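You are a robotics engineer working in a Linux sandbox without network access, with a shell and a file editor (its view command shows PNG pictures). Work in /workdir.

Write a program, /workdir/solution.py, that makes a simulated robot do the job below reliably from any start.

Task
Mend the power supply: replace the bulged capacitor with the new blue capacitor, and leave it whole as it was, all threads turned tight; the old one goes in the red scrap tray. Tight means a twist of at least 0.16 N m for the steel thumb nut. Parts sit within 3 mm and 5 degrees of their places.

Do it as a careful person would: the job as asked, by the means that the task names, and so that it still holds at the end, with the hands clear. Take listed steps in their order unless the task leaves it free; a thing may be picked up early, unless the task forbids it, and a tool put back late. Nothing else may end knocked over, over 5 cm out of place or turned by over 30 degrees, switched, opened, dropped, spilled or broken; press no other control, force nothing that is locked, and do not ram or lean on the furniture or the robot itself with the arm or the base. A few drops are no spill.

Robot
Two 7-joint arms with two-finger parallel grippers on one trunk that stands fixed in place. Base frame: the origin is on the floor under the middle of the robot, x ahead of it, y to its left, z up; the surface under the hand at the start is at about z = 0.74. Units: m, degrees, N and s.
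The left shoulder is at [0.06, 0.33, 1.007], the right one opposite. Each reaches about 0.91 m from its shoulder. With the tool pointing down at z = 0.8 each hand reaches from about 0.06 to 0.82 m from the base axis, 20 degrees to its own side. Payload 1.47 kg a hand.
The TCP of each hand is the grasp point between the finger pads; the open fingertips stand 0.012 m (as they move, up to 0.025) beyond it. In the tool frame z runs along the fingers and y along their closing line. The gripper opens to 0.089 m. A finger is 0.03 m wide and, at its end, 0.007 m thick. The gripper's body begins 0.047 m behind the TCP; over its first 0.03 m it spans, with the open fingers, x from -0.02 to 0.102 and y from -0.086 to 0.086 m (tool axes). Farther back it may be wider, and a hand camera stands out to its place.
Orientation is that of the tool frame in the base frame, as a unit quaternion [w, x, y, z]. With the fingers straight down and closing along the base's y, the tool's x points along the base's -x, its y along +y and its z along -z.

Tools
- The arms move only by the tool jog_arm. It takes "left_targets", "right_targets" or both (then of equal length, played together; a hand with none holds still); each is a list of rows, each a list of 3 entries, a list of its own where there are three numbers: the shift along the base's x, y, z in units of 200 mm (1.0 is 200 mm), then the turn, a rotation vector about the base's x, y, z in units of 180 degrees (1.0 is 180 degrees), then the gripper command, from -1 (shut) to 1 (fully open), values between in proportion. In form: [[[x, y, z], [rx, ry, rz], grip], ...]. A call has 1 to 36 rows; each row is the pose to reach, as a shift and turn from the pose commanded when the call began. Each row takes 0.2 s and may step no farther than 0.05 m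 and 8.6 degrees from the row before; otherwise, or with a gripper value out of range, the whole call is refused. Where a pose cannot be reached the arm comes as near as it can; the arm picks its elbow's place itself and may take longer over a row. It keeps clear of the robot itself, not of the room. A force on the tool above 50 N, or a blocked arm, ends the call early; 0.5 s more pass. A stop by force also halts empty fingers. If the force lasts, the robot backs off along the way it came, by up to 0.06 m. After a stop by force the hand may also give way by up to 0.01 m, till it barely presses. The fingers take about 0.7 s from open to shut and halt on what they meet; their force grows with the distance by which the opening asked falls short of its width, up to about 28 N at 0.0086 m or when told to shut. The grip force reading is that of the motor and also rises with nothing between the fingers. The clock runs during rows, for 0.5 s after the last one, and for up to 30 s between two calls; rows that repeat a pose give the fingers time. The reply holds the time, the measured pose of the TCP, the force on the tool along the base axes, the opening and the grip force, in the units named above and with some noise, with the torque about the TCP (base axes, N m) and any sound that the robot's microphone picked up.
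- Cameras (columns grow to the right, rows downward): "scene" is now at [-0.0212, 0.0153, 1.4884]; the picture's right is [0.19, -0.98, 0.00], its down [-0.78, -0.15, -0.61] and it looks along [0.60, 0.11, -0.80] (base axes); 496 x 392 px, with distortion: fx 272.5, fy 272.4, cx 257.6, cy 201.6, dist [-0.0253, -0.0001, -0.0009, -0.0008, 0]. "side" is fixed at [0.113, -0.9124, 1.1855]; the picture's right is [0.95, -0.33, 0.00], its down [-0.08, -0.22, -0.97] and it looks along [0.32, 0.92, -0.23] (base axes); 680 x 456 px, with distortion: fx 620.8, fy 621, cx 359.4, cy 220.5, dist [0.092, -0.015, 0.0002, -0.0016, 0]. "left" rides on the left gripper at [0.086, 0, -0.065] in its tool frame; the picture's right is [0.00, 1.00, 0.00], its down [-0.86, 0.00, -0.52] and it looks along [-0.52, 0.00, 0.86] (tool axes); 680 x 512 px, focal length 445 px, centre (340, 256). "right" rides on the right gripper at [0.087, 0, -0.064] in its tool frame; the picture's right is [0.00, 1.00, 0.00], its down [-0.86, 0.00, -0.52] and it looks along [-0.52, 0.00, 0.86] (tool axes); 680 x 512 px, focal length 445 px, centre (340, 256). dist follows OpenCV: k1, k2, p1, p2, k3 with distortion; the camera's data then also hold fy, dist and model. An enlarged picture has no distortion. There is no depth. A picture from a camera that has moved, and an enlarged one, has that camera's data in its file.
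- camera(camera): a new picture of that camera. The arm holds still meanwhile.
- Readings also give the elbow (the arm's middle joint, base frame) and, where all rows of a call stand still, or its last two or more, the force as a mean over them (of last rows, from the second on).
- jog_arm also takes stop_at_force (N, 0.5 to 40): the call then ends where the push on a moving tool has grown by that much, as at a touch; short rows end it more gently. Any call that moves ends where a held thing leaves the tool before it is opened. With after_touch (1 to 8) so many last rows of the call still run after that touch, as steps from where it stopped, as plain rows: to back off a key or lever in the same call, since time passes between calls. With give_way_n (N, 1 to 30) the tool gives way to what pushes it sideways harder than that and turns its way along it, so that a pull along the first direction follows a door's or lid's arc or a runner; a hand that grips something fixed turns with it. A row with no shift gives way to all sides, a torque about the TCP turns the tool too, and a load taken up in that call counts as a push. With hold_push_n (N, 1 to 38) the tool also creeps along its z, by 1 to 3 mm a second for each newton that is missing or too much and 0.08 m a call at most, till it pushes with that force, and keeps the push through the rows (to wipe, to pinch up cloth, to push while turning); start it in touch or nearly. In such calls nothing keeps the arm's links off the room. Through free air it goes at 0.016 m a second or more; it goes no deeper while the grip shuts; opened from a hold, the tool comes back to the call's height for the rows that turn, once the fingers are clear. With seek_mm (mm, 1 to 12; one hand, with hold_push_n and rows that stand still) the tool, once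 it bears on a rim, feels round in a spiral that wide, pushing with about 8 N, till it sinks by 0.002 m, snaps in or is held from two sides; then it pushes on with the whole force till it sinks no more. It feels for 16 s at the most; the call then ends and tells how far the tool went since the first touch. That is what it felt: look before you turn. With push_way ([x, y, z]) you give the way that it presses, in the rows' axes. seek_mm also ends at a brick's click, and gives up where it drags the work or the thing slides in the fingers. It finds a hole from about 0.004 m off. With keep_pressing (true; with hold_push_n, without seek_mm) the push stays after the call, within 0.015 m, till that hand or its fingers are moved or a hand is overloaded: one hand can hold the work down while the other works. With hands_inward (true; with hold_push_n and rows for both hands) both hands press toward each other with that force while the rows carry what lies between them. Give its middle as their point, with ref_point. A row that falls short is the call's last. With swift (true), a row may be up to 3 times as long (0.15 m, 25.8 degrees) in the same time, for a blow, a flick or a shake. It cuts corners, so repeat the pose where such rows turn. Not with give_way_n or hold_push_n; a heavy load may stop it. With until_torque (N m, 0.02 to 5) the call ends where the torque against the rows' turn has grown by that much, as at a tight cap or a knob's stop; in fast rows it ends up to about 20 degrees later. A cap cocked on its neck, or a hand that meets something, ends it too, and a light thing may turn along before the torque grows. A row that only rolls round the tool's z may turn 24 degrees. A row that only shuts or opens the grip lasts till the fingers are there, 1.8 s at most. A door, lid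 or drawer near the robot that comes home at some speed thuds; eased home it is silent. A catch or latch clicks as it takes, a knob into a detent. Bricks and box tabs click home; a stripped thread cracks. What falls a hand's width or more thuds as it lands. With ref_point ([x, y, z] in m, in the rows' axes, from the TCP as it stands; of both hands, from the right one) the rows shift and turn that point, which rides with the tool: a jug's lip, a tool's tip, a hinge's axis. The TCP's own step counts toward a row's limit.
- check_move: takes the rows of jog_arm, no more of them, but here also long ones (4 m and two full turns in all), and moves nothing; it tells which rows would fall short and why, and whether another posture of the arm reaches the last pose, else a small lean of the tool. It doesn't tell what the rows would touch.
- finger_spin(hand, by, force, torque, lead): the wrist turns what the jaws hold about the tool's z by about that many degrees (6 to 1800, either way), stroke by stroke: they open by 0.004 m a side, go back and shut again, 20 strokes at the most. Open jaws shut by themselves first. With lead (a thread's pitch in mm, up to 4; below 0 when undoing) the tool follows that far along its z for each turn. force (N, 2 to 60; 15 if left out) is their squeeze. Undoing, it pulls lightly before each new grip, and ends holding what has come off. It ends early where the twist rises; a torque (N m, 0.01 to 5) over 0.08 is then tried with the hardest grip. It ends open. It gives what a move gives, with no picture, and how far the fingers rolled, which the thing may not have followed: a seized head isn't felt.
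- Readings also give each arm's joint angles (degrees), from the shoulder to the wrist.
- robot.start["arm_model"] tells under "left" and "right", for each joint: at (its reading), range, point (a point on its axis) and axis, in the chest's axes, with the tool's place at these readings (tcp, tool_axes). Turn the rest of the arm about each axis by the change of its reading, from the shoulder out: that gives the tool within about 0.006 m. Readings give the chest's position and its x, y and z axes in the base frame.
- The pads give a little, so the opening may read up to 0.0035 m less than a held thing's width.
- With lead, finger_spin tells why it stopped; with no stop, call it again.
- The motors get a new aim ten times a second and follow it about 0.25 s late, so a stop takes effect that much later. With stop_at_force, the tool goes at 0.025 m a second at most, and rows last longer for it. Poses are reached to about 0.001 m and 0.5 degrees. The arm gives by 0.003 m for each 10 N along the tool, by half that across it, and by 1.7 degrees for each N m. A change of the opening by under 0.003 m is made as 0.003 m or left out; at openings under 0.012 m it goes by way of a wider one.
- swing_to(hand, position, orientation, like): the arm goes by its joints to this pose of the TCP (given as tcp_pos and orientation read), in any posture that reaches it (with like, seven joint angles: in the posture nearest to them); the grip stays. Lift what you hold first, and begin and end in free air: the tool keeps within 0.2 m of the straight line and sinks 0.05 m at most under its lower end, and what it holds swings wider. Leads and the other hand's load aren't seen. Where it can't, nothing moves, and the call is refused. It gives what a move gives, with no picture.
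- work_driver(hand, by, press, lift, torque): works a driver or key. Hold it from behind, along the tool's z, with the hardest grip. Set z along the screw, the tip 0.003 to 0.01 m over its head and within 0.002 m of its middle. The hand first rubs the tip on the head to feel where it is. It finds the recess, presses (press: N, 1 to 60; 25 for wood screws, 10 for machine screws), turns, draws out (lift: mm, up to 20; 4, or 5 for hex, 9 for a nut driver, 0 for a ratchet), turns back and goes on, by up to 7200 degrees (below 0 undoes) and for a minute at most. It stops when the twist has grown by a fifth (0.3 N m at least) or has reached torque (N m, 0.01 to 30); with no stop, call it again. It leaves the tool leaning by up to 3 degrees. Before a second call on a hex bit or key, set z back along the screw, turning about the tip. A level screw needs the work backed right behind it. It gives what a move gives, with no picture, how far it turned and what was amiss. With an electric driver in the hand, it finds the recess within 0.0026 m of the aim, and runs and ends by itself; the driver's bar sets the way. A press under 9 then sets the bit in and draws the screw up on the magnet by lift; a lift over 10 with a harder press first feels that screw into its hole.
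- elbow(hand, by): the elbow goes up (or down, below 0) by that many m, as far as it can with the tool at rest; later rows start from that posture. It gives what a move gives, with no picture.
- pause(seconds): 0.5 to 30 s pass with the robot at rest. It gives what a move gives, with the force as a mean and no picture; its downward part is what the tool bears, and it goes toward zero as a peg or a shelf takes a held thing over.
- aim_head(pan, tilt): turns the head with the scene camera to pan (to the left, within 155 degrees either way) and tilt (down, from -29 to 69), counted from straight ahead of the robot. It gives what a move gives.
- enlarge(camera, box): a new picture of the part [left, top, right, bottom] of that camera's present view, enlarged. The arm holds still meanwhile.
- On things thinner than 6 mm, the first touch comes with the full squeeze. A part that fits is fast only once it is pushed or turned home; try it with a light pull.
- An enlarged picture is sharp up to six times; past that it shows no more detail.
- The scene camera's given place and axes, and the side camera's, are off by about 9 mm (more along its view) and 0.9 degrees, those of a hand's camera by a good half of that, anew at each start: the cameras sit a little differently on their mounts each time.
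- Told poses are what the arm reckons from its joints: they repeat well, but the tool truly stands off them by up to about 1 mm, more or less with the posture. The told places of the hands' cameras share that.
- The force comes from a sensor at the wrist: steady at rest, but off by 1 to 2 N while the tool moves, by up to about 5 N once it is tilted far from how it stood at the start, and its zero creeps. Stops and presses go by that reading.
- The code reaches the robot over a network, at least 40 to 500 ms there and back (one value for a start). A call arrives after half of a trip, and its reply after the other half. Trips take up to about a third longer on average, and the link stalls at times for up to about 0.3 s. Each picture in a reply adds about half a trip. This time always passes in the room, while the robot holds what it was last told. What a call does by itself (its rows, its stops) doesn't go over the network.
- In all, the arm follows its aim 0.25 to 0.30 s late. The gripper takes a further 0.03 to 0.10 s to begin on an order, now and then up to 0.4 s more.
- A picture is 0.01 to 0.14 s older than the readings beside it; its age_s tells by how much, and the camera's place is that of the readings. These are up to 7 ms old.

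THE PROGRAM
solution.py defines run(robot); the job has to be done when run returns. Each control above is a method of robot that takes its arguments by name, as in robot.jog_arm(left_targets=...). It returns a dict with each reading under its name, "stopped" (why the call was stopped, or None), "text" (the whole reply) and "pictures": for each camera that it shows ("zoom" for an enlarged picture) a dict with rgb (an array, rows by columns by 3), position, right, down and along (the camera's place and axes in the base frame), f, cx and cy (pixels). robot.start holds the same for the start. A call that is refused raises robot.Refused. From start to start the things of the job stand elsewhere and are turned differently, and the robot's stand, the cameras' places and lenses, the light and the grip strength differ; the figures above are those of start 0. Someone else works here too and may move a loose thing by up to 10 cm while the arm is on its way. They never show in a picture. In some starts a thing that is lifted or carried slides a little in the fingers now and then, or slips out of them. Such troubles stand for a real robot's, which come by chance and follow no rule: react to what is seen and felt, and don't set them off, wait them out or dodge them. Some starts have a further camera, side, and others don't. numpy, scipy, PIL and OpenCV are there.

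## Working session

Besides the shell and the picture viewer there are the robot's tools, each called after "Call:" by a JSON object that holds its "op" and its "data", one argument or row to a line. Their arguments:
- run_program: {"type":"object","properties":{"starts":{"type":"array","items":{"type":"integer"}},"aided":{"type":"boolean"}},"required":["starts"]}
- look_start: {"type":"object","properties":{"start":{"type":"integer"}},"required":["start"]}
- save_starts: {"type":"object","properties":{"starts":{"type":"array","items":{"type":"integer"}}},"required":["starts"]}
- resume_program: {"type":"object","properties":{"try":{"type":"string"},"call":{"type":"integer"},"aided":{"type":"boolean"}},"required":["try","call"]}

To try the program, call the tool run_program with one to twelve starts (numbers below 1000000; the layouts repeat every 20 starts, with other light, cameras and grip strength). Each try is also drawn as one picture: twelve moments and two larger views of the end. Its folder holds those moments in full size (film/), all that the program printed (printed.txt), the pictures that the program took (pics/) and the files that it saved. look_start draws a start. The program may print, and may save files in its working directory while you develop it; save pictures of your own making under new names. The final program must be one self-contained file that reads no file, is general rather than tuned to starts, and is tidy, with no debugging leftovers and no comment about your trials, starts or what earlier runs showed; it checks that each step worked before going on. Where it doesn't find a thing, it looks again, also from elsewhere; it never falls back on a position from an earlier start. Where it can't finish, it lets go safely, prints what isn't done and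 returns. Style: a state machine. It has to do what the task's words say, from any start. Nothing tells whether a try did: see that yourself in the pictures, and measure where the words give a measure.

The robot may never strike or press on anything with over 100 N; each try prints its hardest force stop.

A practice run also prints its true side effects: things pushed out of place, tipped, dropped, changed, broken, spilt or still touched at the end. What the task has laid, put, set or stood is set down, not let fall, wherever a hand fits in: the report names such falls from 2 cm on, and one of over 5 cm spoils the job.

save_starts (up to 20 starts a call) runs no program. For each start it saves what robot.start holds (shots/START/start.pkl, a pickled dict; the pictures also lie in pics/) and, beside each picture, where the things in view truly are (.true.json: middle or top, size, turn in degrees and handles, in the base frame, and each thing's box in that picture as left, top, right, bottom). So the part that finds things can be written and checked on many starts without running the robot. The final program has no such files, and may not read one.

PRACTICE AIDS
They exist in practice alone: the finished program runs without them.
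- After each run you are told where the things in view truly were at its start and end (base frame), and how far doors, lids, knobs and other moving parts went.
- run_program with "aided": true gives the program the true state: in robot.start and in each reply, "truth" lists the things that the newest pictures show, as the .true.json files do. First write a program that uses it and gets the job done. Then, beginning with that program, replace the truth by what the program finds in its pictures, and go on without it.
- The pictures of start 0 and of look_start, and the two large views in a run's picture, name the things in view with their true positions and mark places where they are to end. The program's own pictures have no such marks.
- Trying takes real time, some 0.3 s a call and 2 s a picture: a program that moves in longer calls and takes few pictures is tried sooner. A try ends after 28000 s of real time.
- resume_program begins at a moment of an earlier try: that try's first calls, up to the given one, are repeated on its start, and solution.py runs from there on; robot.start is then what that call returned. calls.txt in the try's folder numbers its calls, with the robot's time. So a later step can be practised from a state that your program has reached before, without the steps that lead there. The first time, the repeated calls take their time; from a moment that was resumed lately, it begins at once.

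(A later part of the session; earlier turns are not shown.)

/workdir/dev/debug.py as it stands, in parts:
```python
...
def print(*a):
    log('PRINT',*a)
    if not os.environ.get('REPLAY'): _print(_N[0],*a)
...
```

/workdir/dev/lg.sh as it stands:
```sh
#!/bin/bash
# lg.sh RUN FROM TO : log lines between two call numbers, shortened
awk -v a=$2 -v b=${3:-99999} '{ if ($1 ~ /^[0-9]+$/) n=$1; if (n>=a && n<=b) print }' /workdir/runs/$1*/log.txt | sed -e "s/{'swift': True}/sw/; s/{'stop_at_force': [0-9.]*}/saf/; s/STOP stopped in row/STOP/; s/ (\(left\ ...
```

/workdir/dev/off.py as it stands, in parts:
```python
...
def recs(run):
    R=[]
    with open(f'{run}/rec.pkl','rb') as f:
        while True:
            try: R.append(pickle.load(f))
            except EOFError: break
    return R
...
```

```bash
cd /workdir && W=175 dev/lg.sh 032_start9 228 342 | grep -v 'fit \(BLOCK\|OLD\|LYING\|COVER\)'
```

```text
 228 t=565.4 r n=7 d=[ 0.3 -0.1 -66. ] r=0.2 saf p=[ 0.5447 -0.0237 0.8658] y=-90.2 l=[ 0. -0.] F=[-0.4, 0.0, -1.5] Tz=0.01 w=0.056 g=28.0 J7=-51 
 229 t=569.5 r n=17 d=[ 0. 0. -19.] r=0.0 saf p=[ 0.5453 -0.0237 0.8505] y=-90.2 l=[-0.1 0.1] F=[-0.5, -0.4, 0.1] Tz=0.01 w=0.056 g=27.8 J7=-51 STOP 17
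 230 t=570.6 r n=1 d=[0. 0. 0.] r=0.0 p=[ 0.5453 -0.0236 0.8505] y=-90.2 l=[-0.1 0.1] F=[-0.7, 0.0, 0.2] Tz=0.01 w=0.0616 g=0.0 J7=-51 
 231 t=571.8 r n=1 d=[0. 0. 0.] r=0.0 p=[ 0.5453 -0.0236 0.8505] y=-90.2 l=[-0.1 0.1] F=[-0.5, 0.0, 0.4] Tz=0.01 w=0.0703 g=0.1 J7=-51 
 232 t=573.5 r n=5 d=[ 0. 0. 65.] r=0.0 p=[ 0.5444 -0.0233 0.9153] y=-90.2 l=[ 0. -0.] F=[-0.2, -0.1, 0.0] Tz=0.01 w=0.0703 g=0.0 J7=-52 
 233 t=574.4 r n=1 d=[-0.2 0.1 0.3] r=0.2 sw p=[ 0.5445 -0.0233 0.9163] y=-90.2 l=[-0.1 0.1] F=[-0.4, -0.1, -0.2] Tz=0.01 w=0.0703 g=0.2 J7=-52 
 234 camera 'right'
== fetch right thumb nut (call 234, t=574)
 235 t=578.2 r n=11 d=[-178.2 -316.9 -83.9] r=30.0 sw p=[ 0.366 -0.3409 0.8317] y=-119.9 l=[-0.4 -0.1] F=[-0.4, 0.1, 0.2] Tz=0.0 w=0.0375 g=0.1 J7=-62 
 236 camera 'right'
 fit NUT pic236 r=0.02 [ 0.3663 -0.3407 0.754 ] d=[ 0.1 -0.5 0. ] yaw=179.95 sup=0.84 seen=1.00 tint=1.00 OK 0.1s
 237 t=583.2 r n=11 d=[ 0.2 -0.3 -64.9] r=0.1 saf p=[ 0.3667 -0.3404 0.7671] y=-119.9 l=[-0.4 -0.1] F=[-0.2, -0.1, 0.1] Tz=0.01 w=0.0375 g=0.0 J7=-61 
 238 t=584.5 r n=1 d=[0. 0. 0.] r=0.0 p=[ 0.3667 -0.3405 0.7671] y=-119.9 l=[ 0.2 -0.1] F=[-0.3, -0.1, -0.1] Tz=0.01 w=0.0241 g=27.9 J7=-62 
 239 t=586.0 r n=4 d=[ 0. 0. 30.] r=0.0 p=[ 0.3663 -0.3404 0.7967] y=-119.9 l=[ 0.2 -0. ] F=[-0.4, -0.3, -0.4] Tz=0.0 w=0.0241 g=27.8 J7=-63 
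== start_nut right thumb nut (call 239, t=586)
 240 t=588.5 r n=15 d=[177.8 223.4 104.1] r=93.8 p=[ 0.4545 -0.2295 0.8893] y=-73.2 l=[-0.3 0.1] F=[-0.7, 0.0, -0.1] Tz=0.01 w=0.0 g=19.7 J7=-92 STOP 10
PRINT start_nut: the load left the right hand
== recover right thumb nut (call 240, t=588)
 241 t=589.6 r n=1 d=[0. 0. 0.] r=0.0 p=[ 0.4546 -0.2293 0.8892] y=-73.2 l=[-0.3 0.1] F=[-0.3, 0.0, 0.0] Tz=0.01 w=0.0059 g=0.1 J7=-93 heard: thud, thud, thud
 242 t=590.7 r n=1 d=[0. 0. 0.] r=0.0 p=[ 0.4546 -0.2293 0.8893] y=-73.2 l=[-0.3 0.1] F=[-0.4, -0.2, -0.2] Tz=0.01 w=0.014 g=0.1 J7=-93 
 243 t=592.4 r n=5 d=[ 0.1 0.2 65. ] r=0.0 p=[ 0.4546 -0.2295 0.9535] y=-73.2 l=[-0.3 0.1] F=[-0.3, 0.1, -0.4] Tz=0.01 w=0.014 g=0.1 J7=-93 
== search right thumb nut (call 243, t=592)
 244 t=594.1 r n=2 d=[-8.8 34.4 56.2] r=2.6 sw p=[ 0.446 -0.1943 1.0106] y=-75.9 l=[-0.2 -0. ] F=[-0.4, -0.1, -0.1] Tz=0.01 w=0.0888 g=0.2 J7=-86 
 245 camera 'right'
 246 t=596.4 r n=6 d=[ 43.6 -26.4 -0.2] r=90.0 sw p=[ 0.4897 -0.2211 1.0103] y=-165.7 l=[ 0. -0.] F=[-0.1, 0.3, -0.1] Tz=0.01 w=0.0888 g=0.0 J7=-1 
 247 camera 'right'
 fit NUT pic245 r=0.01 [ 0.3407 -0.1404 0.754 ] d=[-0.3 0.1 0. ] yaw=89.95 sup=0.81 seen=0.35 tint=1.00 OK 0.1s
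 fit NUT pic247 r=0.01 [ 0.3416 -0.1401 0.754 ] d=[0.6 0.4 0. ] yaw=89.95 sup=0.93 seen=1.00 tint=1.00 OK 0.1s
 fit TRAY pic247 r=0.01 [ 0.383 -0.0314 0.768 ] d=[-1. -0.8 0. ] yaw=-86.75 sup=0.83 seen=0.52 tint=0.94 OK 0.2s
 fit NUT pic245 r=0.17 [ 0.3407 -0.1404 0.754 ] d=[-113.9 89.6 0. ] yaw=-133.32 sup=0.86 seen=0.35 tint=1.00 OK 0.4s
 fit NUT pic245 r=0.07 [ 0.5424 -0.2293 0.772 ] d=[-7.5 10.5 0. ] yaw=-89.82 sup=0.36 seen=1.00 tint=1.00 no 0.2s
 fit NUT pic247 r=0.17 [ 0.3416 -0.1401 0.754 ] d=[-112.9 89.9 0. ] yaw=-133.32 sup=0.92 seen=1.00 tint=1.00 OK 0.4s
 fit NUT pic247 r=0.07 [ 0.5488 -0.2333 0.772 ] d=[-1.1 6.5 0. ] yaw=-89.82 sup=0.29 seen=1.00 tint=1.00 no 0.2s
== review (call 247, t=596)
 248 t=600.3 r n=4 d=[ 87.6 118.4 -0.1] r=9.5 sw p=[ 0.5778 -0.1028 1.0097] y=-156.3 l=[-0.2 0.1] F=[-0.1, 0.3, 0.7] Tz=0.01 w=0.0888 g=0.0 J7=3 
 249 camera 'right'
 250 t=602.5 r n=6 d=[-18.6 -47.4 0.1] r=90.0 sw p=[ 0.5585 -0.1497 1.01 ] y=113.6 l=[-0.1 0.1] F=[-0.4, 0.4, 0.0] Tz=0.0 w=0.0888 g=0.0 J7=87 
 251 camera 'right'
 fit NUT pic249 r=0.01 [ 0.3418 -0.1401 0.754 ] d=[ 0.2 -0. 0. ] yaw=89.95 sup=0.92 seen=1.00 tint=1.00 OK 0.1s
 fit NUT pic249 r=0.01 [ 0.3418 -0.1401 0.754 ] d=[ 0.2 -0. 0. ] yaw=-133.32 sup=0.92 seen=1.00 tint=1.00 OK 0.1s
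 fit TRAY pic249 r=0.01 [ 0.3834 -0.0312 0.768 ] d=[0.4 0.2 0. ] yaw=-86.55 sup=0.77 seen=0.84 tint=0.94 OK 0.2s
 fit NUT pic251 r=0.01 [ 0.3423 -0.1409 0.754 ] d=[ 0.5 -0.8 0. ] yaw=89.95 sup=0.92 seen=1.00 tint=1.00 OK 0.1s
 fit NUT pic251 r=0.01 [ 0.3423 -0.1409 0.754 ] d=[ 0.5 -0.8 0. ] yaw=-133.32 sup=0.94 seen=1.00 tint=1.00 OK 0.1s
 fit TRAY pic251 r=0.01 [ 0.3842 -0.0323 0.768 ] d=[ 0.8 -1.1 0. ] yaw=-86.98 sup=0.86 seen=1.00 tint=0.94 OK 0.2s
== fetch right thumb nut (call 251, t=602)
 252 t=606.2 r n=8 d=[-216.4 9.2 -178. ] r=73.0 sw p=[ 0.3416 -0.1411 0.8319] y=-173.2 l=[-0.1 -0. ] F=[-0.6, 0.0, 0.1] Tz=0.0 w=0.0372 g=0.0 J7=24 
 253 camera 'right'
 fit NUT pic253 r=0.02 [ 0.341 -0.1403 0.754 ] d=[-1.3 0.6 0. ] yaw=-133.32 sup=0.81 seen=1.00 tint=1.00 OK 0.1s
 fit NUT pic253 r=0.01 [ 0.341 -0.1403 0.754 ] d=[-1.3 0.6 0. ] yaw=89.95 sup=0.82 seen=1.00 tint=1.00 OK 0.1s
 fit TRAY pic253 r=0.01 [ 0.3823 -0.0313 0.768 ] d=[-1.9 1. 0. ] yaw=-86.83 sup=0.93 seen=0.29 tint=1.00 OK 0.2s
 254 t=611.4 r n=11 d=[ -1.2 0.6 -65. ] r=0.0 saf p=[ 0.3408 -0.1402 0.767 ] y=-173.3 l=[-0. 0.2] F=[-0.3, -0.1, -0.1] Tz=0.01 w=0.0372 g=0.2 J7=28 
 255 t=612.8 r n=1 d=[0. 0. 0.] r=0.0 p=[ 0.3408 -0.1402 0.767 ] y=-173.3 l=[-0. 0.2] F=[-0.3, -0.1, -0.1] Tz=0.01 w=0.0232 g=27.4 J7=28 
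 256 t=614.3 r n=4 d=[ 0. 0. 30.] r=0.0 p=[ 0.3413 -0.1401 0.7972] y=-173.5 l=[-0. 0.1] F=[-0.5, -0.2, -0.5] Tz=0.01 w=0.0232 g=27.5 J7=26 
== start_nut right thumb nut (call 256, t=614)
 257 t=619.4 r n=22 d=[203.6 22.9 103.9] r=147.0 p=[ 0.5448 -0.1175 0.9013] y=-26.3 l=[ 0. -0.] F=[-0.6, 0.2, -0.2] Tz=0.01 w=0.0232 g=27.4 J7=-129 
 258 pause {'seconds': 0.5}
 259 camera 'right'
 fit NUT pic259 r=0.01 [ 0.5437 -0.118 0.888 ] d=[-0.6 -0.6 0. ] yaw=13.54 sup=0.70 seen=1.00 tint=1.00 OK 0.1s
 260 t=622.6 r n=4 d=[ 0.5 0.6 -11.1] r=0.0 saf p=[ 0.5451 -0.117 0.8893] y=-26.5 l=[-0.1 0. ] F=[-0.6, 0.1, -0.1] Tz=0.01 w=0.0232 g=28.0 J7=-128 
 261 t=625.0 r n=11 d=[ 0. 0. -10.9] r=0.1 saf p=[ 0.5452 -0.1168 0.8836] y=-26.5 l=[-0.1 0. ] F=[-0.1, 0.4, 0.1] Tz=-0.01 w=0.0232 g=28.1 J7=-128 STOP 8
 262 t=628.7 r n=14 d=[-1.4 0. -0.7] r=260.0 {'hold_push_n': 3} p=[ 0.5447 -0.1162 0.883 ] y=73.5 l=[ 0.4 -0.3] F=[2.0, 2.6, 2.5] Tz=0.02 w=0.0232 g=27.7 J7=124 
 263 t=629.6 r n=1 d=[0. 0. 0.8] r=0.0 p=[ 0.5448 -0.1162 0.883 ] y=73.4 l=[ 0.4 -0.3] F=[2.2, 3.0, 1.4] Tz=0.01 w=0.0232 g=28.3 J7=124 
 264 t=630.5 r n=1 d=[0. 0. 0.4] r=0.0 p=[ 0.5448 -0.1162 0.883 ] y=73.4 l=[ 0.4 -0.3] F=[2.3, 3.0, 1.3] Tz=0.01 w=0.0232 g=28.1 J7=124 
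 265 t=631.4 r n=1 d=[0. 0. 0.4] r=0.0 p=[ 0.5448 -0.1162 0.883 ] y=73.4 l=[ 0.4 -0.3] F=[2.2, 3.0, 1.3] Tz=0.01 w=0.0232 g=28.3 J7=124 
 266 t=632.3 r n=1 d=[0. 0. 0.4] r=0.0 p=[ 0.5448 -0.1162 0.883 ] y=73.4 l=[ 0.4 -0.3] F=[3.2, 3.5, -0.5] Tz=0.02 w=0.0232 g=28.1 J7=124 
 267 t=633.8 r n=4 d=[0. 0. 2.] r=0.0 p=[ 0.5447 -0.1162 0.883 ] y=73.4 l=[ 0.4 -0.3] F=[5.1, 4.3, -4.3] Tz=0.01 w=0.0232 g=28.1 J7=124 
== tighten right thumb nut (call 267, t=634)
 268 t=638.8 r n=16 d=[-0.2 -1.2 0. ] r=260.3 sw p=[ 0.5436 -0.1184 0.8848] y=-25.8 l=[0.2 0.1] F=[-0.3, -0.1, 0.1] Tz=0.0 w=0.0353 g=0.0 J7=-129 
 269 t=642.9 r n=14 d=[ 1.4 0.2 -0.7] r=260.0 {'until_torque': 0.1} p=[ 0.5449 -0.1173 0.8847] y=74.2 l=[-0.2 0.3] F=[0.0, 1.8, 2.1] Tz=0.01 w=0.0241 g=27.8 J7=124 
 270 t=646.8 r n=15 d=[-0.8 0.5 -1.2] r=259.6 sw p=[ 0.5444 -0.1169 0.8831] y=-26.2 l=[ 0. -0.] F=[-0.5, 0.1, -0.2] Tz=0.0 w=0.0361 g=0.2 J7=-128 
 271 t=650.9 r n=14 d=[-0.1 -0.3 -0.7] r=260.0 {'until_torque': 0.1} p=[ 0.5447 -0.1167 0.8826] y=73.3 l=[ 0.2 -0. ] F=[0.5, 3.5, 0.0] Tz=0.03 w=0.0241 g=28.2 J7=124 
 272 t=654.9 r n=15 d=[ 0.2 0.1 -0.3] r=260.0 sw p=[ 0.5445 -0.1171 0.8819] y=-26.1 l=[ 0. -0.] F=[-0.6, 0.2, 0.0] Tz=0.0 w=0.0361 g=0.1 J7=-128 
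 273 t=658.6 r n=14 d=[-0.1 -0.1 -0.7] r=260.0 {'until_torque': 0.1} p=[ 0.5446 -0.117 0.8812] y=73.2 l=[-0. -0.2] F=[0.8, 2.7, 0.1] Tz=0.03 w=0.0232 g=27.6 J7=125 
 274 t=662.5 r n=15 d=[ 0.1 0. -0.1] r=259.9 sw p=[ 0.5444 -0.1177 0.8812] y=-26.3 l=[-0. -0.1] F=[-0.7, 0.0, -0.1] Tz=0.01 w=0.0356 g=0.1 J7=-127 
 275 t=666.6 r n=14 d=[ 0.1 0.1 -0.7] r=260.0 {'until_torque': 0.1} p=[ 0.5449 -0.1166 0.88 ] y=73.2 l=[-0.2 0. ] F=[0.1, 2.9, 0.1] Tz=0.03 w=0.0235 g=27.4 J7=125 
 276 t=670.7 r n=16 d=[-0.1 0. -0.1] r=260.0 sw p=[ 0.544 -0.1175 0.8799] y=-26.0 l=[-0.1 0. ] F=[-0.4, 0.1, 0.0] Tz=0.01 w=0.0356 g=0.0 J7=-128 
 277 t=675.4 r n=14 d=[ 0.1 -0.1 -0.7] r=260.0 {'until_torque': 0.1} p=[ 0.5446 -0.117 0.8803] y=73.2 l=[-0.3 -0. ] F=[-0.1, 2.8, 2.0] Tz=0.03 w=0.0241 g=28.4 J7=125 
 278 t=679.3 r n=15 d=[-0. 0.1 0. ] r=259.9 sw p=[ 0.5443 -0.1175 0.8796] y=-26.3 l=[0. 0.1] F=[-0.6, 0.1, 0.2] Tz=0.0 w=0.0361 g=0.1 J7=-127 
 279 t=683.4 r n=14 d=[ 0.1 -0. -0.7] r=260.0 {'until_torque': 0.1} p=[ 0.5448 -0.1167 0.8786] y=73.4 l=[-0.1 0.1] F=[0.5, 2.7, 0.1] Tz=0.02 w=0.0232 g=28.0 J7=124 
 280 t=687.5 r n=16 d=[-0. 0. -0.] r=260.0 sw p=[ 0.5445 -0.1177 0.879 ] y=-26.2 l=[0.1 0.1] F=[-0.6, -0.2, 0.0] Tz=0.01 w=0.0353 g=0.0 J7=-128 
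 281 t=691.2 r n=14 d=[ 0.1 0.1 -0.7] r=260.0 {'until_torque': 0.1} p=[ 0.5449 -0.1161 0.8786] y=73.4 l=[-0.1 0.1] F=[1.0, 2.1, -0.1] Tz=-0.01 w=0.0235 g=27.4 J7=125 
 282 t=695.3 r n=16 d=[-0.1 -0.3 -0.1] r=260.0 sw p=[ 0.5442 -0.1175 0.8784] y=-26.3 l=[ 0. -0.] F=[-0.6, 0.0, 0.0] Tz=0.01 w=0.0356 g=0.0 J7=-127 
 283 t=697.6 r n=14 d=[ 0.1 -0. -0.7] r=260.0 {'until_torque': 0.1} p=[ 0.5441 -0.1175 0.8782] y=-119.3 l=[0.1 0.1] F=[-1.8, -0.9, 0.8] Tz=0.02 w=0.0235 g=28.0 J7=-37 STOP 7
 284 t=698.9 r n=3 d=[-0. 0. -0.] r=3.5 p=[ 0.5446 -0.1169 0.8781] y=-122.5 l=[-0.1 -0.1] F=[-0.3, -0.7, 0.2] Tz=0.04 w=0.0235 g=27.6 J7=-34 
 285 t=700.2 r n=3 d=[ 0. 0. -0.] r=3.5 p=[ 0.5446 -0.1169 0.8781] y=-126.0 l=[-0.1 -0.1] F=[-0.7, -0.6, 0.5] Tz=0.05 w=0.0232 g=27.5 J7=-30 
 286 t=701.5 r n=3 d=[ 0. -0. -0.] r=3.5 p=[ 0.5447 -0.1168 0.8781] y=-129.7 l=[-0.1 -0. ] F=[1.0, 0.2, 0.2] Tz=0.03 w=0.0232 g=27.2 J7=-26 
 287 t=702.8 r n=3 d=[ 0. -0. -0.] r=3.5 p=[ 0.5446 -0.1168 0.8781] y=-133.2 l=[-0. 0.1] F=[-1.2, 0.0, 0.3] Tz=0.11 w=0.0232 g=27.9 J7=-23 
 288 t=704.1 r n=3 d=[ 0. -0. -0.] r=3.5 p=[ 0.5446 -0.1168 0.8781] y=-136.5 l=[-0.1 0.1] F=[-0.7, 0.1, 0.4] Tz=0.06 w=0.0232 g=28.4 J7=-20 
 289 t=705.4 r n=3 d=[ 0. -0. -0.] r=3.5 p=[ 0.5446 -0.1168 0.8781] y=-140.0 l=[-0. 0.1] F=[-0.2, -0.1, -0.1] Tz=0.11 w=0.0232 g=28.1 J7=-16 
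 290 t=706.7 r n=3 d=[ 0. -0. -0.] r=3.5 p=[ 0.5447 -0.1168 0.8781] y=-143.6 l=[-0. 0.1] F=[0.0, -0.6, 0.1] Tz=0.13 w=0.0232 g=27.9 J7=-13 
 291 t=708.1 r n=3 d=[ 0. -0. -0.] r=3.5 p=[ 0.5447 -0.1167 0.8781] y=-146.9 l=[-0. 0.1] F=[-0.5, -0.1, 0.1] Tz=0.15 w=0.0232 g=27.8 J7=-10 
 292 t=709.4 r n=3 d=[ 0. -0. -0.] r=3.5 p=[ 0.5447 -0.1167 0.8781] y=-150.3 l=[-0. 0.1] F=[-0.4, 0.4, 0.1] Tz=0.16 w=0.0232 g=28.1 J7=-7 
 293 t=710.7 r n=3 d=[ 0. -0. -0.] r=3.5 p=[ 0.5447 -0.1167 0.8781] y=-153.8 l=[-0. 0.1] F=[-0.5, -0.3, 0.3] Tz=0.17 w=0.0232 g=27.6 J7=-3 
 294 t=712.0 r n=3 d=[ 0. -0. -0.] r=3.5 p=[ 0.5447 -0.1167 0.878 ] y=-157.2 l=[-0. 0.1] F=[-0.1, 0.4, 0.3] Tz=0.3 w=0.0235 g=27.8 J7=0 
 295 t=713.1 r n=1 d=[0. 0. 0.] r=0.0 p=[ 0.5447 -0.1167 0.878 ] y=-157.7 l=[-0. 0.1] F=[-0.7, -0.1, 0.0] Tz=0.0 w=0.0297 g=0.0 J7=1 
 296 t=714.4 r n=1 d=[0. 0. 0.] r=0.0 p=[ 0.5447 -0.1167 0.878 ] y=-157.7 l=[-0. 0.1] F=[-0.6, 0.0, 0.2] Tz=0.0 w=0.0375 g=0.0 J7=1 
 297 t=716.1 r n=5 d=[ 0.1 0. 65. ] r=0.0 p=[ 0.5445 -0.117 0.9431] y=-157.7 l=[ 0. -0.] F=[0.0, 0.4, -0.2] Tz=0.0 w=0.0375 g=0.1 J7=1 
 298 t=717.5 r n=1 d=[ -0.2 -0.5 -30. ] r=1.2 sw p=[ 0.5442 -0.1171 0.9133] y=-156.7 l=[0.2 0. ] F=[-0.6, 0.0, -0.2] Tz=0.01 w=0.0344 g=0.1 J7=-0 
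 299 camera 'right'
 fit NUT pic299 r=0.01 [ 0.5445 -0.1172 0.8651] d=[0. 0.1 0.1] yaw=-89.97 sup=0.84 seen=1.00 tint=1.00 OK 0.1s
== fetch left thumb nut (call 299, t=718)
 300 t=720.9 r n=11 d=[-214.6 -322.7 163.9] r=45.8 sw p=[ 0.3292 -0.4396 1.0762] y=157.5 l=[-0.2 -0.4] F=[-0.6, 0.3, -0.2] Tz=0.01 w=0.0344 g=0.0 J7=14 
 301 t=725.6 l n=16 d=[ 11.1 -580. -245.1] r=92.2 sw p=[ 0.341 -0.1385 0.8325] y=109.8 l=[-0.2 0.1] F=[0.2, -0.1, -0.2] Tz=0.01 w=0.0375 g=0.0 J7=-0 
 302 camera 'left'
 fit NUT pic302 r=0.02 [ 0.3608 -0.1344 0.754 ] d=[19.9 5.9 0. ] yaw=89.95 sup=0.21 seen=1.00 tint=1.00 no 0.1s
 fit NUT pic302 r=0.13 [ 0.3501 -0.0947 0.754 ] d=[ 9.2 45.7 0. ] yaw=89.95 sup=0.40 seen=0.70 tint=1.00 no 0.7s
== search left thumb nut (call 302, t=726)
 303 t=729.2 l n=5 d=[ 9.8 -35.2 177.8] r=4.0 sw p=[ 0.3511 -0.1753 1.0098] y=106.1 l=[-0.2 -0.3] F=[-0.1, -0.2, -0.1] Tz=0.01 w=0.0888 g=0.1 J7=-6 
 304 camera 'left'
 305 t=734.2 l n=16 d=[-21. 615. 67.] r=96.3 sw p=[0.3297 0.4389 1.0773] y=-158.0 l=[ 0.2 -0.2] F=[0.0, 0.0, -0.3] Tz=0.0 w=0.0888 g=0.1 J7=7 
 306 t=737.5 r n=9 d=[ 41. 319.7 -66.8] r=56.2 sw p=[ 0.3713 -0.1216 1.0107] y=-146.3 l=[0.1 0.1] F=[-0.7, -0.1, 0.3] Tz=0.01 w=0.0888 g=0.1 J7=-1 
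 307 camera 'right'
 fit TRAY pic304 r=0.01 [ 0.3859 -0.0313 0.768 ] d=[1.7 1. 0. ] yaw=-86.88 sup=0.92 seen=1.00 tint=0.88 OK 0.2s
 fit TRAY pic307 r=0.01 [ 0.3822 -0.0315 0.768 ] d=[-3.7 -0.2 0. ] yaw=-86.79 sup=0.97 seen=0.54 tint=1.00 OK 0.2s
 fit NUT pic304 r=0.17 [0.38 0.0022 0.754 ] d=[ 39.1 142.5 0. ] yaw=89.95 sup=0.60 seen=1.00 tint=1.00 no 0.5s
 fit NUT pic304 r=0.04 [ 0.3819 -0.0435 0.8085] d=[ 1.1 -12.8 0. ] yaw=-170.00 sup=0.67 seen=1.00 tint=1.00 OK 0.1s
 fit NUT pic307 r=0.17 [ 0.3428 -0.0881 0.754 ] d=[ 1.8 52.3 0. ] yaw=89.95 sup=0.54 seen=1.00 tint=1.00 no 0.5s
 fit NUT pic307 r=0.04 [ 0.3831 -0.0338 0.8085] d=[ 2.3 -3. 0. ] yaw=-170.00 sup=0.65 seen=1.00 tint=1.00 OK 0.2s
== fetch left thumb nut (call 307, t=738)
 308 t=741.3 r n=4 d=[ 11. 77. -123.6] r=16.0 sw p=[ 0.3822 -0.0441 0.8865] y=-129.9 l=[-0.2 0.1] F=[-0.5, 0.3, 0.2] Tz=0.01 w=0.0375 g=0.0 J7=-8 
 309 camera 'right'
 fit NUT pic309 r=0.02 [ 0.3855 -0.0264 0.8085] d=[ 3.6 17.1 0. ] yaw=-170.00 sup=0.57 seen=1.00 tint=1.00 no 0.1s
 fit NUT pic309 r=0.13 [ 0.3681 -0.0764 0.754 ] d=[-13.8 -32.9 0. ] yaw=-170.00 sup=0.43 seen=1.00 tint=1.00 no 0.4s
== search left thumb nut (call 309, t=741)
 310 t=743.7 r n=4 d=[ 19.7 30.2 123.5] r=6.6 sw p=[ 0.4019 -0.0135 1.0093] y=-123.4 l=[ 0. -0.] F=[-0.3, 0.5, -0.6] Tz=0.01 w=0.0888 g=0.2 J7=-14 
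 311 camera 'right'
 312 t=747.7 r n=11 d=[ -71.8 -426.6 67.1] r=78.8 sw p=[ 0.3299 -0.4394 1.0775] y=157.9 l=[-0.2 0. ] F=[-0.7, -0.2, -0.1] Tz=0.01 w=0.0888 g=0.2 J7=13 
 313 t=752.0 l n=14 d=[ 75.6 -510.6 -67.1] r=71.4 sw p=[ 0.4053 -0.0703 1.0106] y=130.7 l=[0.1 0.2] F=[0.2, 0.0, -0.3] Tz=0.0 w=0.0888 g=0.0 J7=4 
 314 camera 'left'
 fit TRAY pic311 r=0.01 [ 0.3824 -0.0326 0.768 ] d=[ 0.2 -1.1 0. ] yaw=-86.75 sup=0.85 seen=1.00 tint=1.00 OK 0.2s
 fit TRAY pic314 r=0.01 [ 0.3839 -0.0312 0.768 ] d=[1.5 1.4 0. ] yaw=-86.91 sup=0.93 seen=1.00 tint=1.00 OK 0.2s
 fit NUT pic311 r=0.17 [ 0.2276 -0.0252 0.754 ] d=[-154.3 18.3 0. ] yaw=-170.00 sup=0.56 seen=1.00 tint=1.00 no 0.5s
 fit NUT pic311 r=0.04 [ 0.5457 -0.0818 0.852 ] d=[ 0.3 -0.9 0. ] yaw=179.95 sup=0.13 seen=0.75 tint=1.00 no 0.1s
 fit NUT pic311 r=0.12 [ 0.5381 -0.1049 0.865 ] d=[ -7.4 -70. 0. ] yaw=-90.05 sup=0.37 seen=0.65 tint=1.00 no 0.4s
 fit NUT pic311 r=0.12 [ 0.6269 -0.1114 0.862 ] d=[ 81.3 -76.5 0. ] yaw=-90.05 sup=0.00 seen=0.00 tint=1.00 no 0.3s
 fit NUT pic311 r=0.11 [ 0.5458 -0.0351 0.858 ] d=[ 0.3 -0.2 0. ] yaw=-90.05 sup=0.12 seen=1.00 tint=1.00 no 0.3s
 fit NUT pic311 r=0.04 [ 0.3845 -0.0276 0.8085] d=[2.1 3.1 0. ] yaw=-170.00 sup=0.71 seen=1.00 tint=1.00 OK 0.2s
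 fit NUT pic311 r=0.04 [ 0.5452 -0.0355 0.852 ] d=[-0.3 -0.6 0. ] yaw=179.95 sup=0.12 seen=1.00 tint=1.00 no 0.1s
 fit NUT pic314 r=0.17 [ 0.3443 -0.0814 0.754 ] d=[-37.6 -37.9 0. ] yaw=-170.00 sup=0.57 seen=1.00 tint=1.00 no 0.4s
 fit NUT pic314 r=0.04 [ 0.5455 -0.0809 0.852 ] d=[0. 0. 0.] yaw=179.95 sup=0.00 seen=0.00 tint=1.00 no 0.1s
 fit NUT pic314 r=0.12 [0.5232 0.0414 0.865 ] d=[-22.3 76.3 0. ] yaw=-90.05 sup=0.27 seen=0.59 tint=1.00 no 0.4s
 fit NUT pic314 r=0.12 [ 0.6154 -0.1111 0.862 ] d=[ 69.9 -76.3 0. ] yaw=-90.05 sup=0.00 seen=0.00 tint=1.00 no 0.4s
 fit NUT pic314 r=0.11 [ 0.5454 -0.0348 0.858 ] d=[-0.1 0.1 0. ] yaw=-90.05 sup=0.05 seen=0.67 tint=1.00 no 0.3s
 fit NUT pic314 r=0.04 [ 0.3852 -0.0356 0.8085] d=[ 2.7 -4.9 0. ] yaw=-170.00 sup=0.62 seen=1.00 tint=1.00 OK 0.2s
 fit NUT pic314 r=0.04 [ 0.5445 -0.0358 0.852 ] d=[-1. -0.9 0. ] yaw=179.95 sup=0.07 seen=0.81 tint=1.00 no 0.1s
== fetch left thumb nut (call 314, t=752)
 315 t=759.1 l n=4 d=[ -20.9 43.1 -123.6] r=0.8 sw p=[ 0.3843 -0.0279 0.8864] y=130.1 l=[ 0.2 -0.2] F=[0.4, 0.1, -0.2] Tz=0.0 w=0.0375 g=0.1 J7=2 
 316 camera 'left'
 fit NUT pic316 r=0.02 [ 0.387 -0.0361 0.8085] d=[ 2.6 -8.6 0. ] yaw=-170.00 sup=0.68 seen=1.00 tint=1.00 OK 0.1s
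 fit TRAY pic316 r=0.01 [ 0.3845 -0.0306 0.768 ] d=[0.6 0.6 0. ] yaw=-88.52 sup=0.68 seen=0.96 tint=1.00 OK 0.2s
 317 t=764.5 l n=11 d=[ 2.6 -8.5 -65. ] r=0.1 saf p=[ 0.3869 -0.0367 0.8214] y=130.1 l=[-0.3 -0. ] F=[0.2, -0.2, 0.3] Tz=0.01 w=0.0375 g=0.0 J7=6 
 318 t=765.8 l n=1 d=[0. 0. 0.] r=0.0 p=[ 0.3869 -0.0368 0.8217] y=130.1 l=[-0.3 -0. ] F=[-0.1, -0.1, 0.7] Tz=0.01 w=0.0263 g=27.8 J7=6 
 319 t=767.3 l n=4 d=[ 0. 0. 30.] r=0.0 p=[ 0.3868 -0.0366 0.852 ] y=130.1 l=[-0.3 -0. ] F=[0.3, -0.2, -0.6] Tz=0.0 w=0.0263 g=27.9 J7=4 
== park left thumb nut (call 319, t=767)
 320 t=770.5 l n=6 d=[ -45.5 -104.3 -39.4] r=40.0 p=[ 0.3442 -0.1476 0.8355] y=89.7 l=[-0.7 -0.7] F=[-1.8, 5.5, 35.0] Tz=0.01 w=0.0263 g=27.8 J7=-18 
PRINT park: the left arm fell short of its goal
== recover left thumb nut (call 320, t=770)
 321 t=773.3 l n=9 d=[ 0. 0. 20.] r=0.0 saf p=[ 0.3419 -0.1431 0.8355] y=89.7 l=[-0.6 -0.2] F=[0.7, -1.1, 3.3] Tz=-0.01 w=0.0263 g=27.9 J7=-18 
== park left thumb nut (call 321, t=773)
 322 t=779.3 l n=17 d=[-37.7 -46.8 -23.3] r=120.4 p=[ 0.3067 -0.1948 0.8345] y=-150.1 l=[-1.7 -0.3] F=[-1.1, 7.1, 35.9] Tz=-0.06 w=0.0269 g=27.9 J7=99 
PRINT park: the left arm fell short of its goal
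== recover left thumb nut (call 322, t=779)
 323 t=782.1 l n=9 d=[ 0. 0. 20.] r=0.0 saf p=[ 0.3045 -0.191 0.835 ] y=-149.9 l=[-1.5 -0.3] F=[1.5, -1.9, 6.9] Tz=0.03 w=0.0269 g=27.8 J7=99 
== park left thumb nut (call 323, t=782)
 324 t=788.1 l n=17 d=[237.2 338.5 -22.8] r=44.9 p=[0.5441 0.1504 0.8167] y=-104.9 l=[0.1 0.4] F=[-3.9, 1.5, 17.5] Tz=-0.04 w=0.0269 g=28.1 J7=93 
 325 t=789.5 l n=16 d=[ -2.4 -2.9 -57.5] r=0.6 saf p=[0.5432 0.1494 0.8172] y=-104.7 l=[ 0.5 -0.3] F=[-0.6, 0.6, 1.6] Tz=-0.01 w=0.0269 g=27.6 J7=94 STOP 2
 326 t=790.8 l n=16 d=[ -1.5 -1.9 -58. ] r=0.5 saf p=[0.5423 0.1475 0.8174] y=-105.3 l=[ 0.1 -0.3] F=[-0.4, 0.1, 0.5] Tz=0.0 w=0.0269 g=27.8 J7=93 STOP 2
PRINT park: the left thumb nut did not come to rest where it should
== recover left thumb nut (call 326, t=791)
 327 t=793.5 l n=9 d=[ 0. 0. 20.] r=0.0 saf p=[0.542 0.1477 0.8368] y=-105.2 l=[ 0.1 -0.3] F=[0.3, -0.1, -0.5] Tz=0.0 w=0.0269 g=27.6 J7=93 
== park left thumb nut (call 327, t=794)
 328 t=797.9 l n=9 d=[-250.3 -187.6 -24.8] r=44.7 p=[ 0.2922 -0.041 0.8173] y=-149.8 l=[ 0. -0.1] F=[-0.4, 2.3, 9.2] Tz=-0.02 w=0.0263 g=28.3 J7=90 
 329 t=799.2 l n=16 d=[ -0.4 1.1 -58.1] r=0.2 saf p=[ 0.291 -0.0401 0.8173] y=-149.7 l=[-0.1 -0.1] F=[-0.2, -0.1, 0.7] Tz=0.01 w=0.0263 g=27.6 J7=90 STOP 2
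 330 t=800.5 l n=16 d=[ 0.8 0.2 -58.1] r=0.3 saf p=[ 0.293 -0.0394 0.8172] y=-150.0 l=[-0.1 -0.3] F=[-0.1, 0.2, 0.3] Tz=0.0 w=0.0263 g=27.4 J7=90 STOP 2
PRINT park: the left thumb nut did not come to rest where it should
== recover left thumb nut (call 330, t=800)
 331 t=803.3 l n=9 d=[ 0. 0. 20.] r=0.0 saf p=[ 0.2922 -0.0382 0.8371] y=-150.0 l=[-0.1 -0.3] F=[-0.3, -0.1, -0.7] Tz=-0.01 w=0.0263 g=27.8 J7=89 
== park left thumb nut (call 331, t=803)
 332 t=806.7 l n=3 d=[ -0.7 -63.8 -24.9] r=0.0 p=[ 0.2926 -0.1047 0.8174] y=-149.9 l=[-0.1 -0.5] F=[0.4, 1.0, 8.0] Tz=0.03 w=0.0263 g=27.8 J7=96 
 333 t=808.0 l n=16 d=[ -0.8 2.3 -58.2] r=0.3 saf p=[ 0.2924 -0.1046 0.8175] y=-150.0 l=[-0.4 -0.6] F=[-0.1, 0.2, 0.9] Tz=0.0 w=0.0263 g=28.2 J7=96 STOP 2
 334 t=809.4 l n=16 d=[ -0.6 2.2 -58.3] r=0.5 saf p=[ 0.2923 -0.1027 0.8174] y=-150.0 l=[ 0.2 -0.2] F=[-0.1, 0.2, 0.4] Tz=0.0 w=0.0263 g=28.1 J7=96 STOP 2
PRINT park: the left thumb nut did not come to rest where it should
== give_up left thumb nut (call 334, t=809)
 335 t=810.7 l n=12 d=[ 0. 0. -77.4] r=0.0 saf p=[ 0.2923 -0.1031 0.8174] y=-150.0 l=[ 0.2 -0.2] F=[-0.2, 0.3, 0.8] Tz=-0.01 w=0.0263 g=27.7 J7=96 STOP 2
 336 t=812.0 l n=12 d=[ 0. 0.4 -77.4] r=0.0 saf p=[ 0.2915 -0.1015 0.8174] y=-150.0 l=[ 0.2 -0.2] F=[-0.1, 0.1, 0.6] Tz=-0.01 w=0.0263 g=27.3 J7=96 STOP 2
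 337 t=813.1 l n=1 d=[0. 0. 0.] r=0.0 p=[ 0.2915 -0.1016 0.8172] y=-150.0 l=[ 0.2 -0.2] F=[-0.1, -0.1, -0.2] Tz=-0.01 w=0.0319 g=0.0 J7=96 
 338 t=814.2 l n=1 d=[0. 0. 0.] r=0.0 p=[ 0.2924 -0.102 0.8171] y=-150.0 l=[ 0.2 -0.2] F=[0.0, 0.0, -0.1] Tz=-0.01 w=0.04 g=0.1 J7=96 
 339 t=815.9 l n=5 d=[-0.1 -0.1 65. ] r=0.0 p=[ 0.2919 -0.1013 0.8825] y=-149.9 l=[-0.1 -0.3] F=[0.1, 0.1, -0.5] Tz=0.0 w=0.04 g=0.1 J7=94 
 340 t=817.2 l n=1 d=[0. 0. 0.] r=0.0 p=[ 0.2919 -0.1014 0.8825] y=-150.0 l=[-0.1 -0.3] F=[-0.1, -0.2, -0.3] Tz=0.0 w=0.0885 g=0.0 J7=94 
 341 t=820.9 l n=15 d=[ 38.2 541.4 194.5] r=7.9 sw p=[0.3298 0.4406 1.0772] y=-157.9 l=[-0.2 0.1] F=[-0.1, -0.4, -0.1] Tz=0.0 w=0.0885 g=0.0 J7=24 
 342 elbow {'hand': 'left', 'by': 0.2}
PRINT Not done: the left thumb nut is not in its place; the left thumb nut is not known to be tight
```

View /workdir/runs/032_start9/film.png

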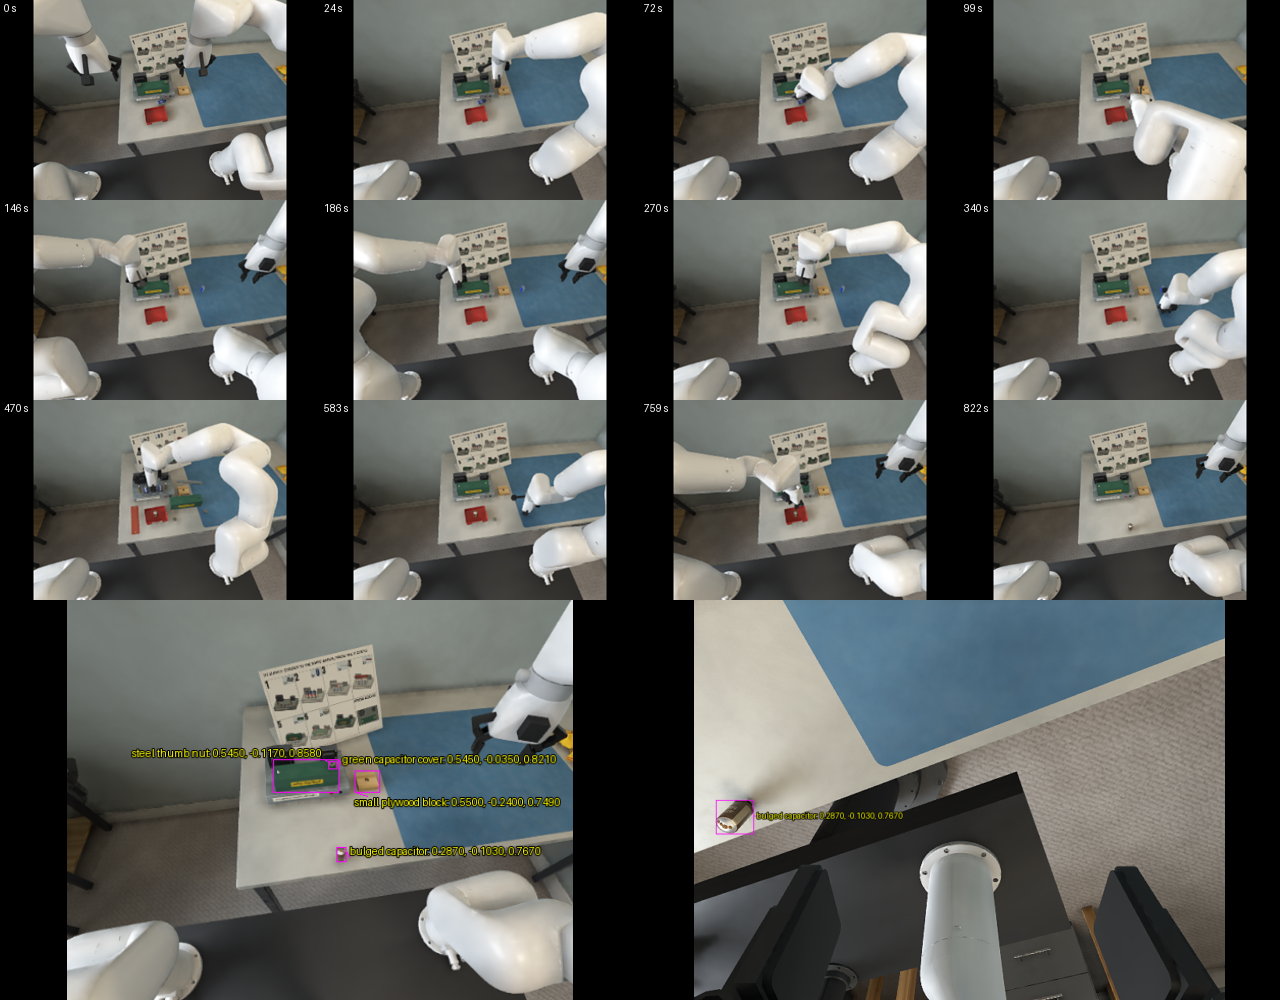

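```bash
cd /workdir && cat dev/slides.py dev/tr.py; python3 dev/slides.py 032 2>&1 | cut -c1-200; python3 dev/tr.py 032_start9 nut 238 248 | cut -c1-200; cd dev; python3 - <<'EOF'
from off import *
R=recs('/workdir/runs/032_start9')
print(R[239][2]['text'][:900])
EOF
```

```text
# slides.py RUNPREFIX : slides in the fingers, slip-outs and moved things, from the truth of aided runs
exec(open('/workdir/dev/off.py').read())
for run in sorted(sum((glob.glob(f'/workdir/runs/{a}*') for a in sys.argv[1:]),[])):
    o=offset(run); last={}; held={}; st={}; cur=''
    for l in open(run+'/log.txt'):
        if l.startswith('=='): cur=l[3:l.index('(')]
        elif l.split() and l.split()[0].isdigit(): st[int(l.split()[0])]=cur
    out=[]
    for i,(n,kw,r) in enumerate(recs(run)):
        k=i+1+o
        if 'left_tcp_pos' not in r: continue
        if r.get('stopped') and 'left the tool' in r['stopped']: out.append(f'  {k} SLIP {st.get(k)} row {r["stopped"].split()[3]}/{len(kw.get("left_targets") or kw.get("right_targets"))}')
        for h in('left','right'):
            T=toolpose(r,h)
            if r[h+'_gripper_force']<15 or r[h+'_gripper_width']<0.015: held.pop(h,None); continue
            c=[x for x in r.get('truth') or [] if 'centre' in x and np.linalg.norm(T.inner(x['centre'])-[0,0,0.02])<0.035 and not any(w in x['name'] for w in('tray','chassis'))]
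            c=[x for x in c if abs((sorted(x['size'])[1])-r[h+'_gripper_width'])<0.005 or 'cap' in x['name'] and 'cover' not in x['name'] and r[h+'_gripper_width']<0.03]
            if not c: continue
            x=min(c,key=lambda x:np.linalg.norm(T.inner(x['centre'])-[0,0,0.02])); rel=T.inner(x['centre'])*1000; free=np.linalg.norm(r[h+'_force'])<3.5
            if h in held and held[h][0]==x['name'] and free and np.linalg.norm(rel-held[h][1])>2.2: out.append(f'  {k} slide {st.get(k)} {(rel-held[h][1]).round(1)} tilt {held[h][2]}->{x["tilt"]}')
            if free or h not in held: held[h]=(x['name'],rel,x['tilt'])
    print(os.path.basename(run)); print('\n'.join(out)) if out else None
# tr.py RUN NAME FROM TO : truth of a thing per call
exec(open('/workdir/dev/off.py').read())
run=glob.glob(f'/workdir/runs/{sys.argv[1]}*')[0]; o=offset(run); last=None
for i,(n,kw,r) in enumerate(recs(run)):
    k=i+1+o
    if not int(sys.argv[3])<=k<=int(sys.argv[4]): continue
    t=[{a:b for a,b in x.items() if a not in('name','box','size')} for x in (r.get('truth') or []) if sys.argv[2] in x['name']]
    s=str([[v for v in x.values()] for x in t])
    if s!=last: print(k,n,s[:230])
    last=s
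032_start10
  51 SLIP park new capacitor  row 7/19
  166 slide lift_off cover  [0.4 0.  6.5] tilt 0->2
  254 SLIP fetch insulating strip  row 4/4
  287 SLIP put_on cover  row 1/11
  306 slide put_on cover  [-0.3  0.1  3.4] tilt 0->1
032_start11
  120 slide park cover  [-0.2  0.4  4.4] tilt 1->2
032_start12
  308 SLIP park insulating strip  row 4/4
032_start13
  128 slide park insulating strip  [-2.4  0.4  0.6] tilt 1->0
  202 slide put_on insulating strip  [ 2.3  0.7 -0.5] tilt 0->0
  300 slide start_nut left thumb nut  [ 0.2 -2.5  0.4] tilt 0->0
032_start6
  97 SLIP park right thumb nut  row 18/29
  137 slide park clamp bar  [0.1 0.9 4.3] tilt 0->4
032_start8
032_start9
  122 slide lift_off cover  [0.6 0.4 6.3] tilt 0->2
  240 SLIP start_nut right thumb nut  row 10/15
238 jog_arm [[[0.341, -0.14, 0.747], -98.0, 0, [0.74, 0.754]], [[0.367, -0.34, 0.747], -64.0, 1, [0.74, 0.754]]]
239 jog_arm [[[0.341, -0.14, 0.747], -98.0, 0, [0.74, 0.754]], [[0.366, -0.34, 0.776], -64.0, 1, [0.769, 0.784]]]
240 jog_arm [[[0.341, -0.14, 0.747], -98.0, 0, [0.74, 0.754]], [[0.252, -0.118, 0.751], -25.0, 50, [0.736, 0.766]]]
241 jog_arm [[[0.341, -0.14, 0.747], -98.0, 0, [0.74, 0.754]], [[0.593, -0.077, 0.012], -175.0, 90, [-0.005, 0.029]]]
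242 jog_arm [[[0.341, -0.14, 0.747], -98.0, 0, [0.74, 0.754]], [[0.809, -0.058, 0.012], -175.0, 90, [-0.003, 0.027]]]
t: 588.5
left_tcp_pos: [0.33, 0.4392, 1.0772]
left_orientation: [0.0, 0.982, 0.191, 0.003]
left_force: [-0.3, 0.1, 0.0]
left_wrist_torque: [-0.01, -0.01, 0.0]
left_gripper_width: 0.0375
left_gripper_force: 0.0
left_joint angles: [-9.1, -37.4, -9.0, 131.2, -5.5, 85.6, 6.2]
left_elbow: [-0.0762, 0.317, 1.271]
right_tcp_pos: [0.4545, -0.2295, 0.8893]
right_orientation: [0.001, 0.596, 0.803, -0.003]
right_force: [-0.7, 0.0, -0.1]
right_wrist_torque: [0.0, -0.09, 0.01]
right_gripper_width: 0.0
right_gripper_force: 19.7
right_joint angles: [10.0, -5.6, 4.4, 136.9, 0.2, 48.9, -92.5]
right_elbow: [0.0818, -0.3219, 1.3039]
right joints allow a turn about the tool's z of: [270.0, -80.0]
chest position: [-0.0002, -0.0001, 1.007]
chest axes: [[1.0, 0.0, 0.0001], [0.0, 1.0, 0.0001], [-0.0001, -0.0001, 1.0]]
head pan, tilt: [-8.1, 56.0]
heard: thud
stopped in row 10 (right hand): the held thing left t
```

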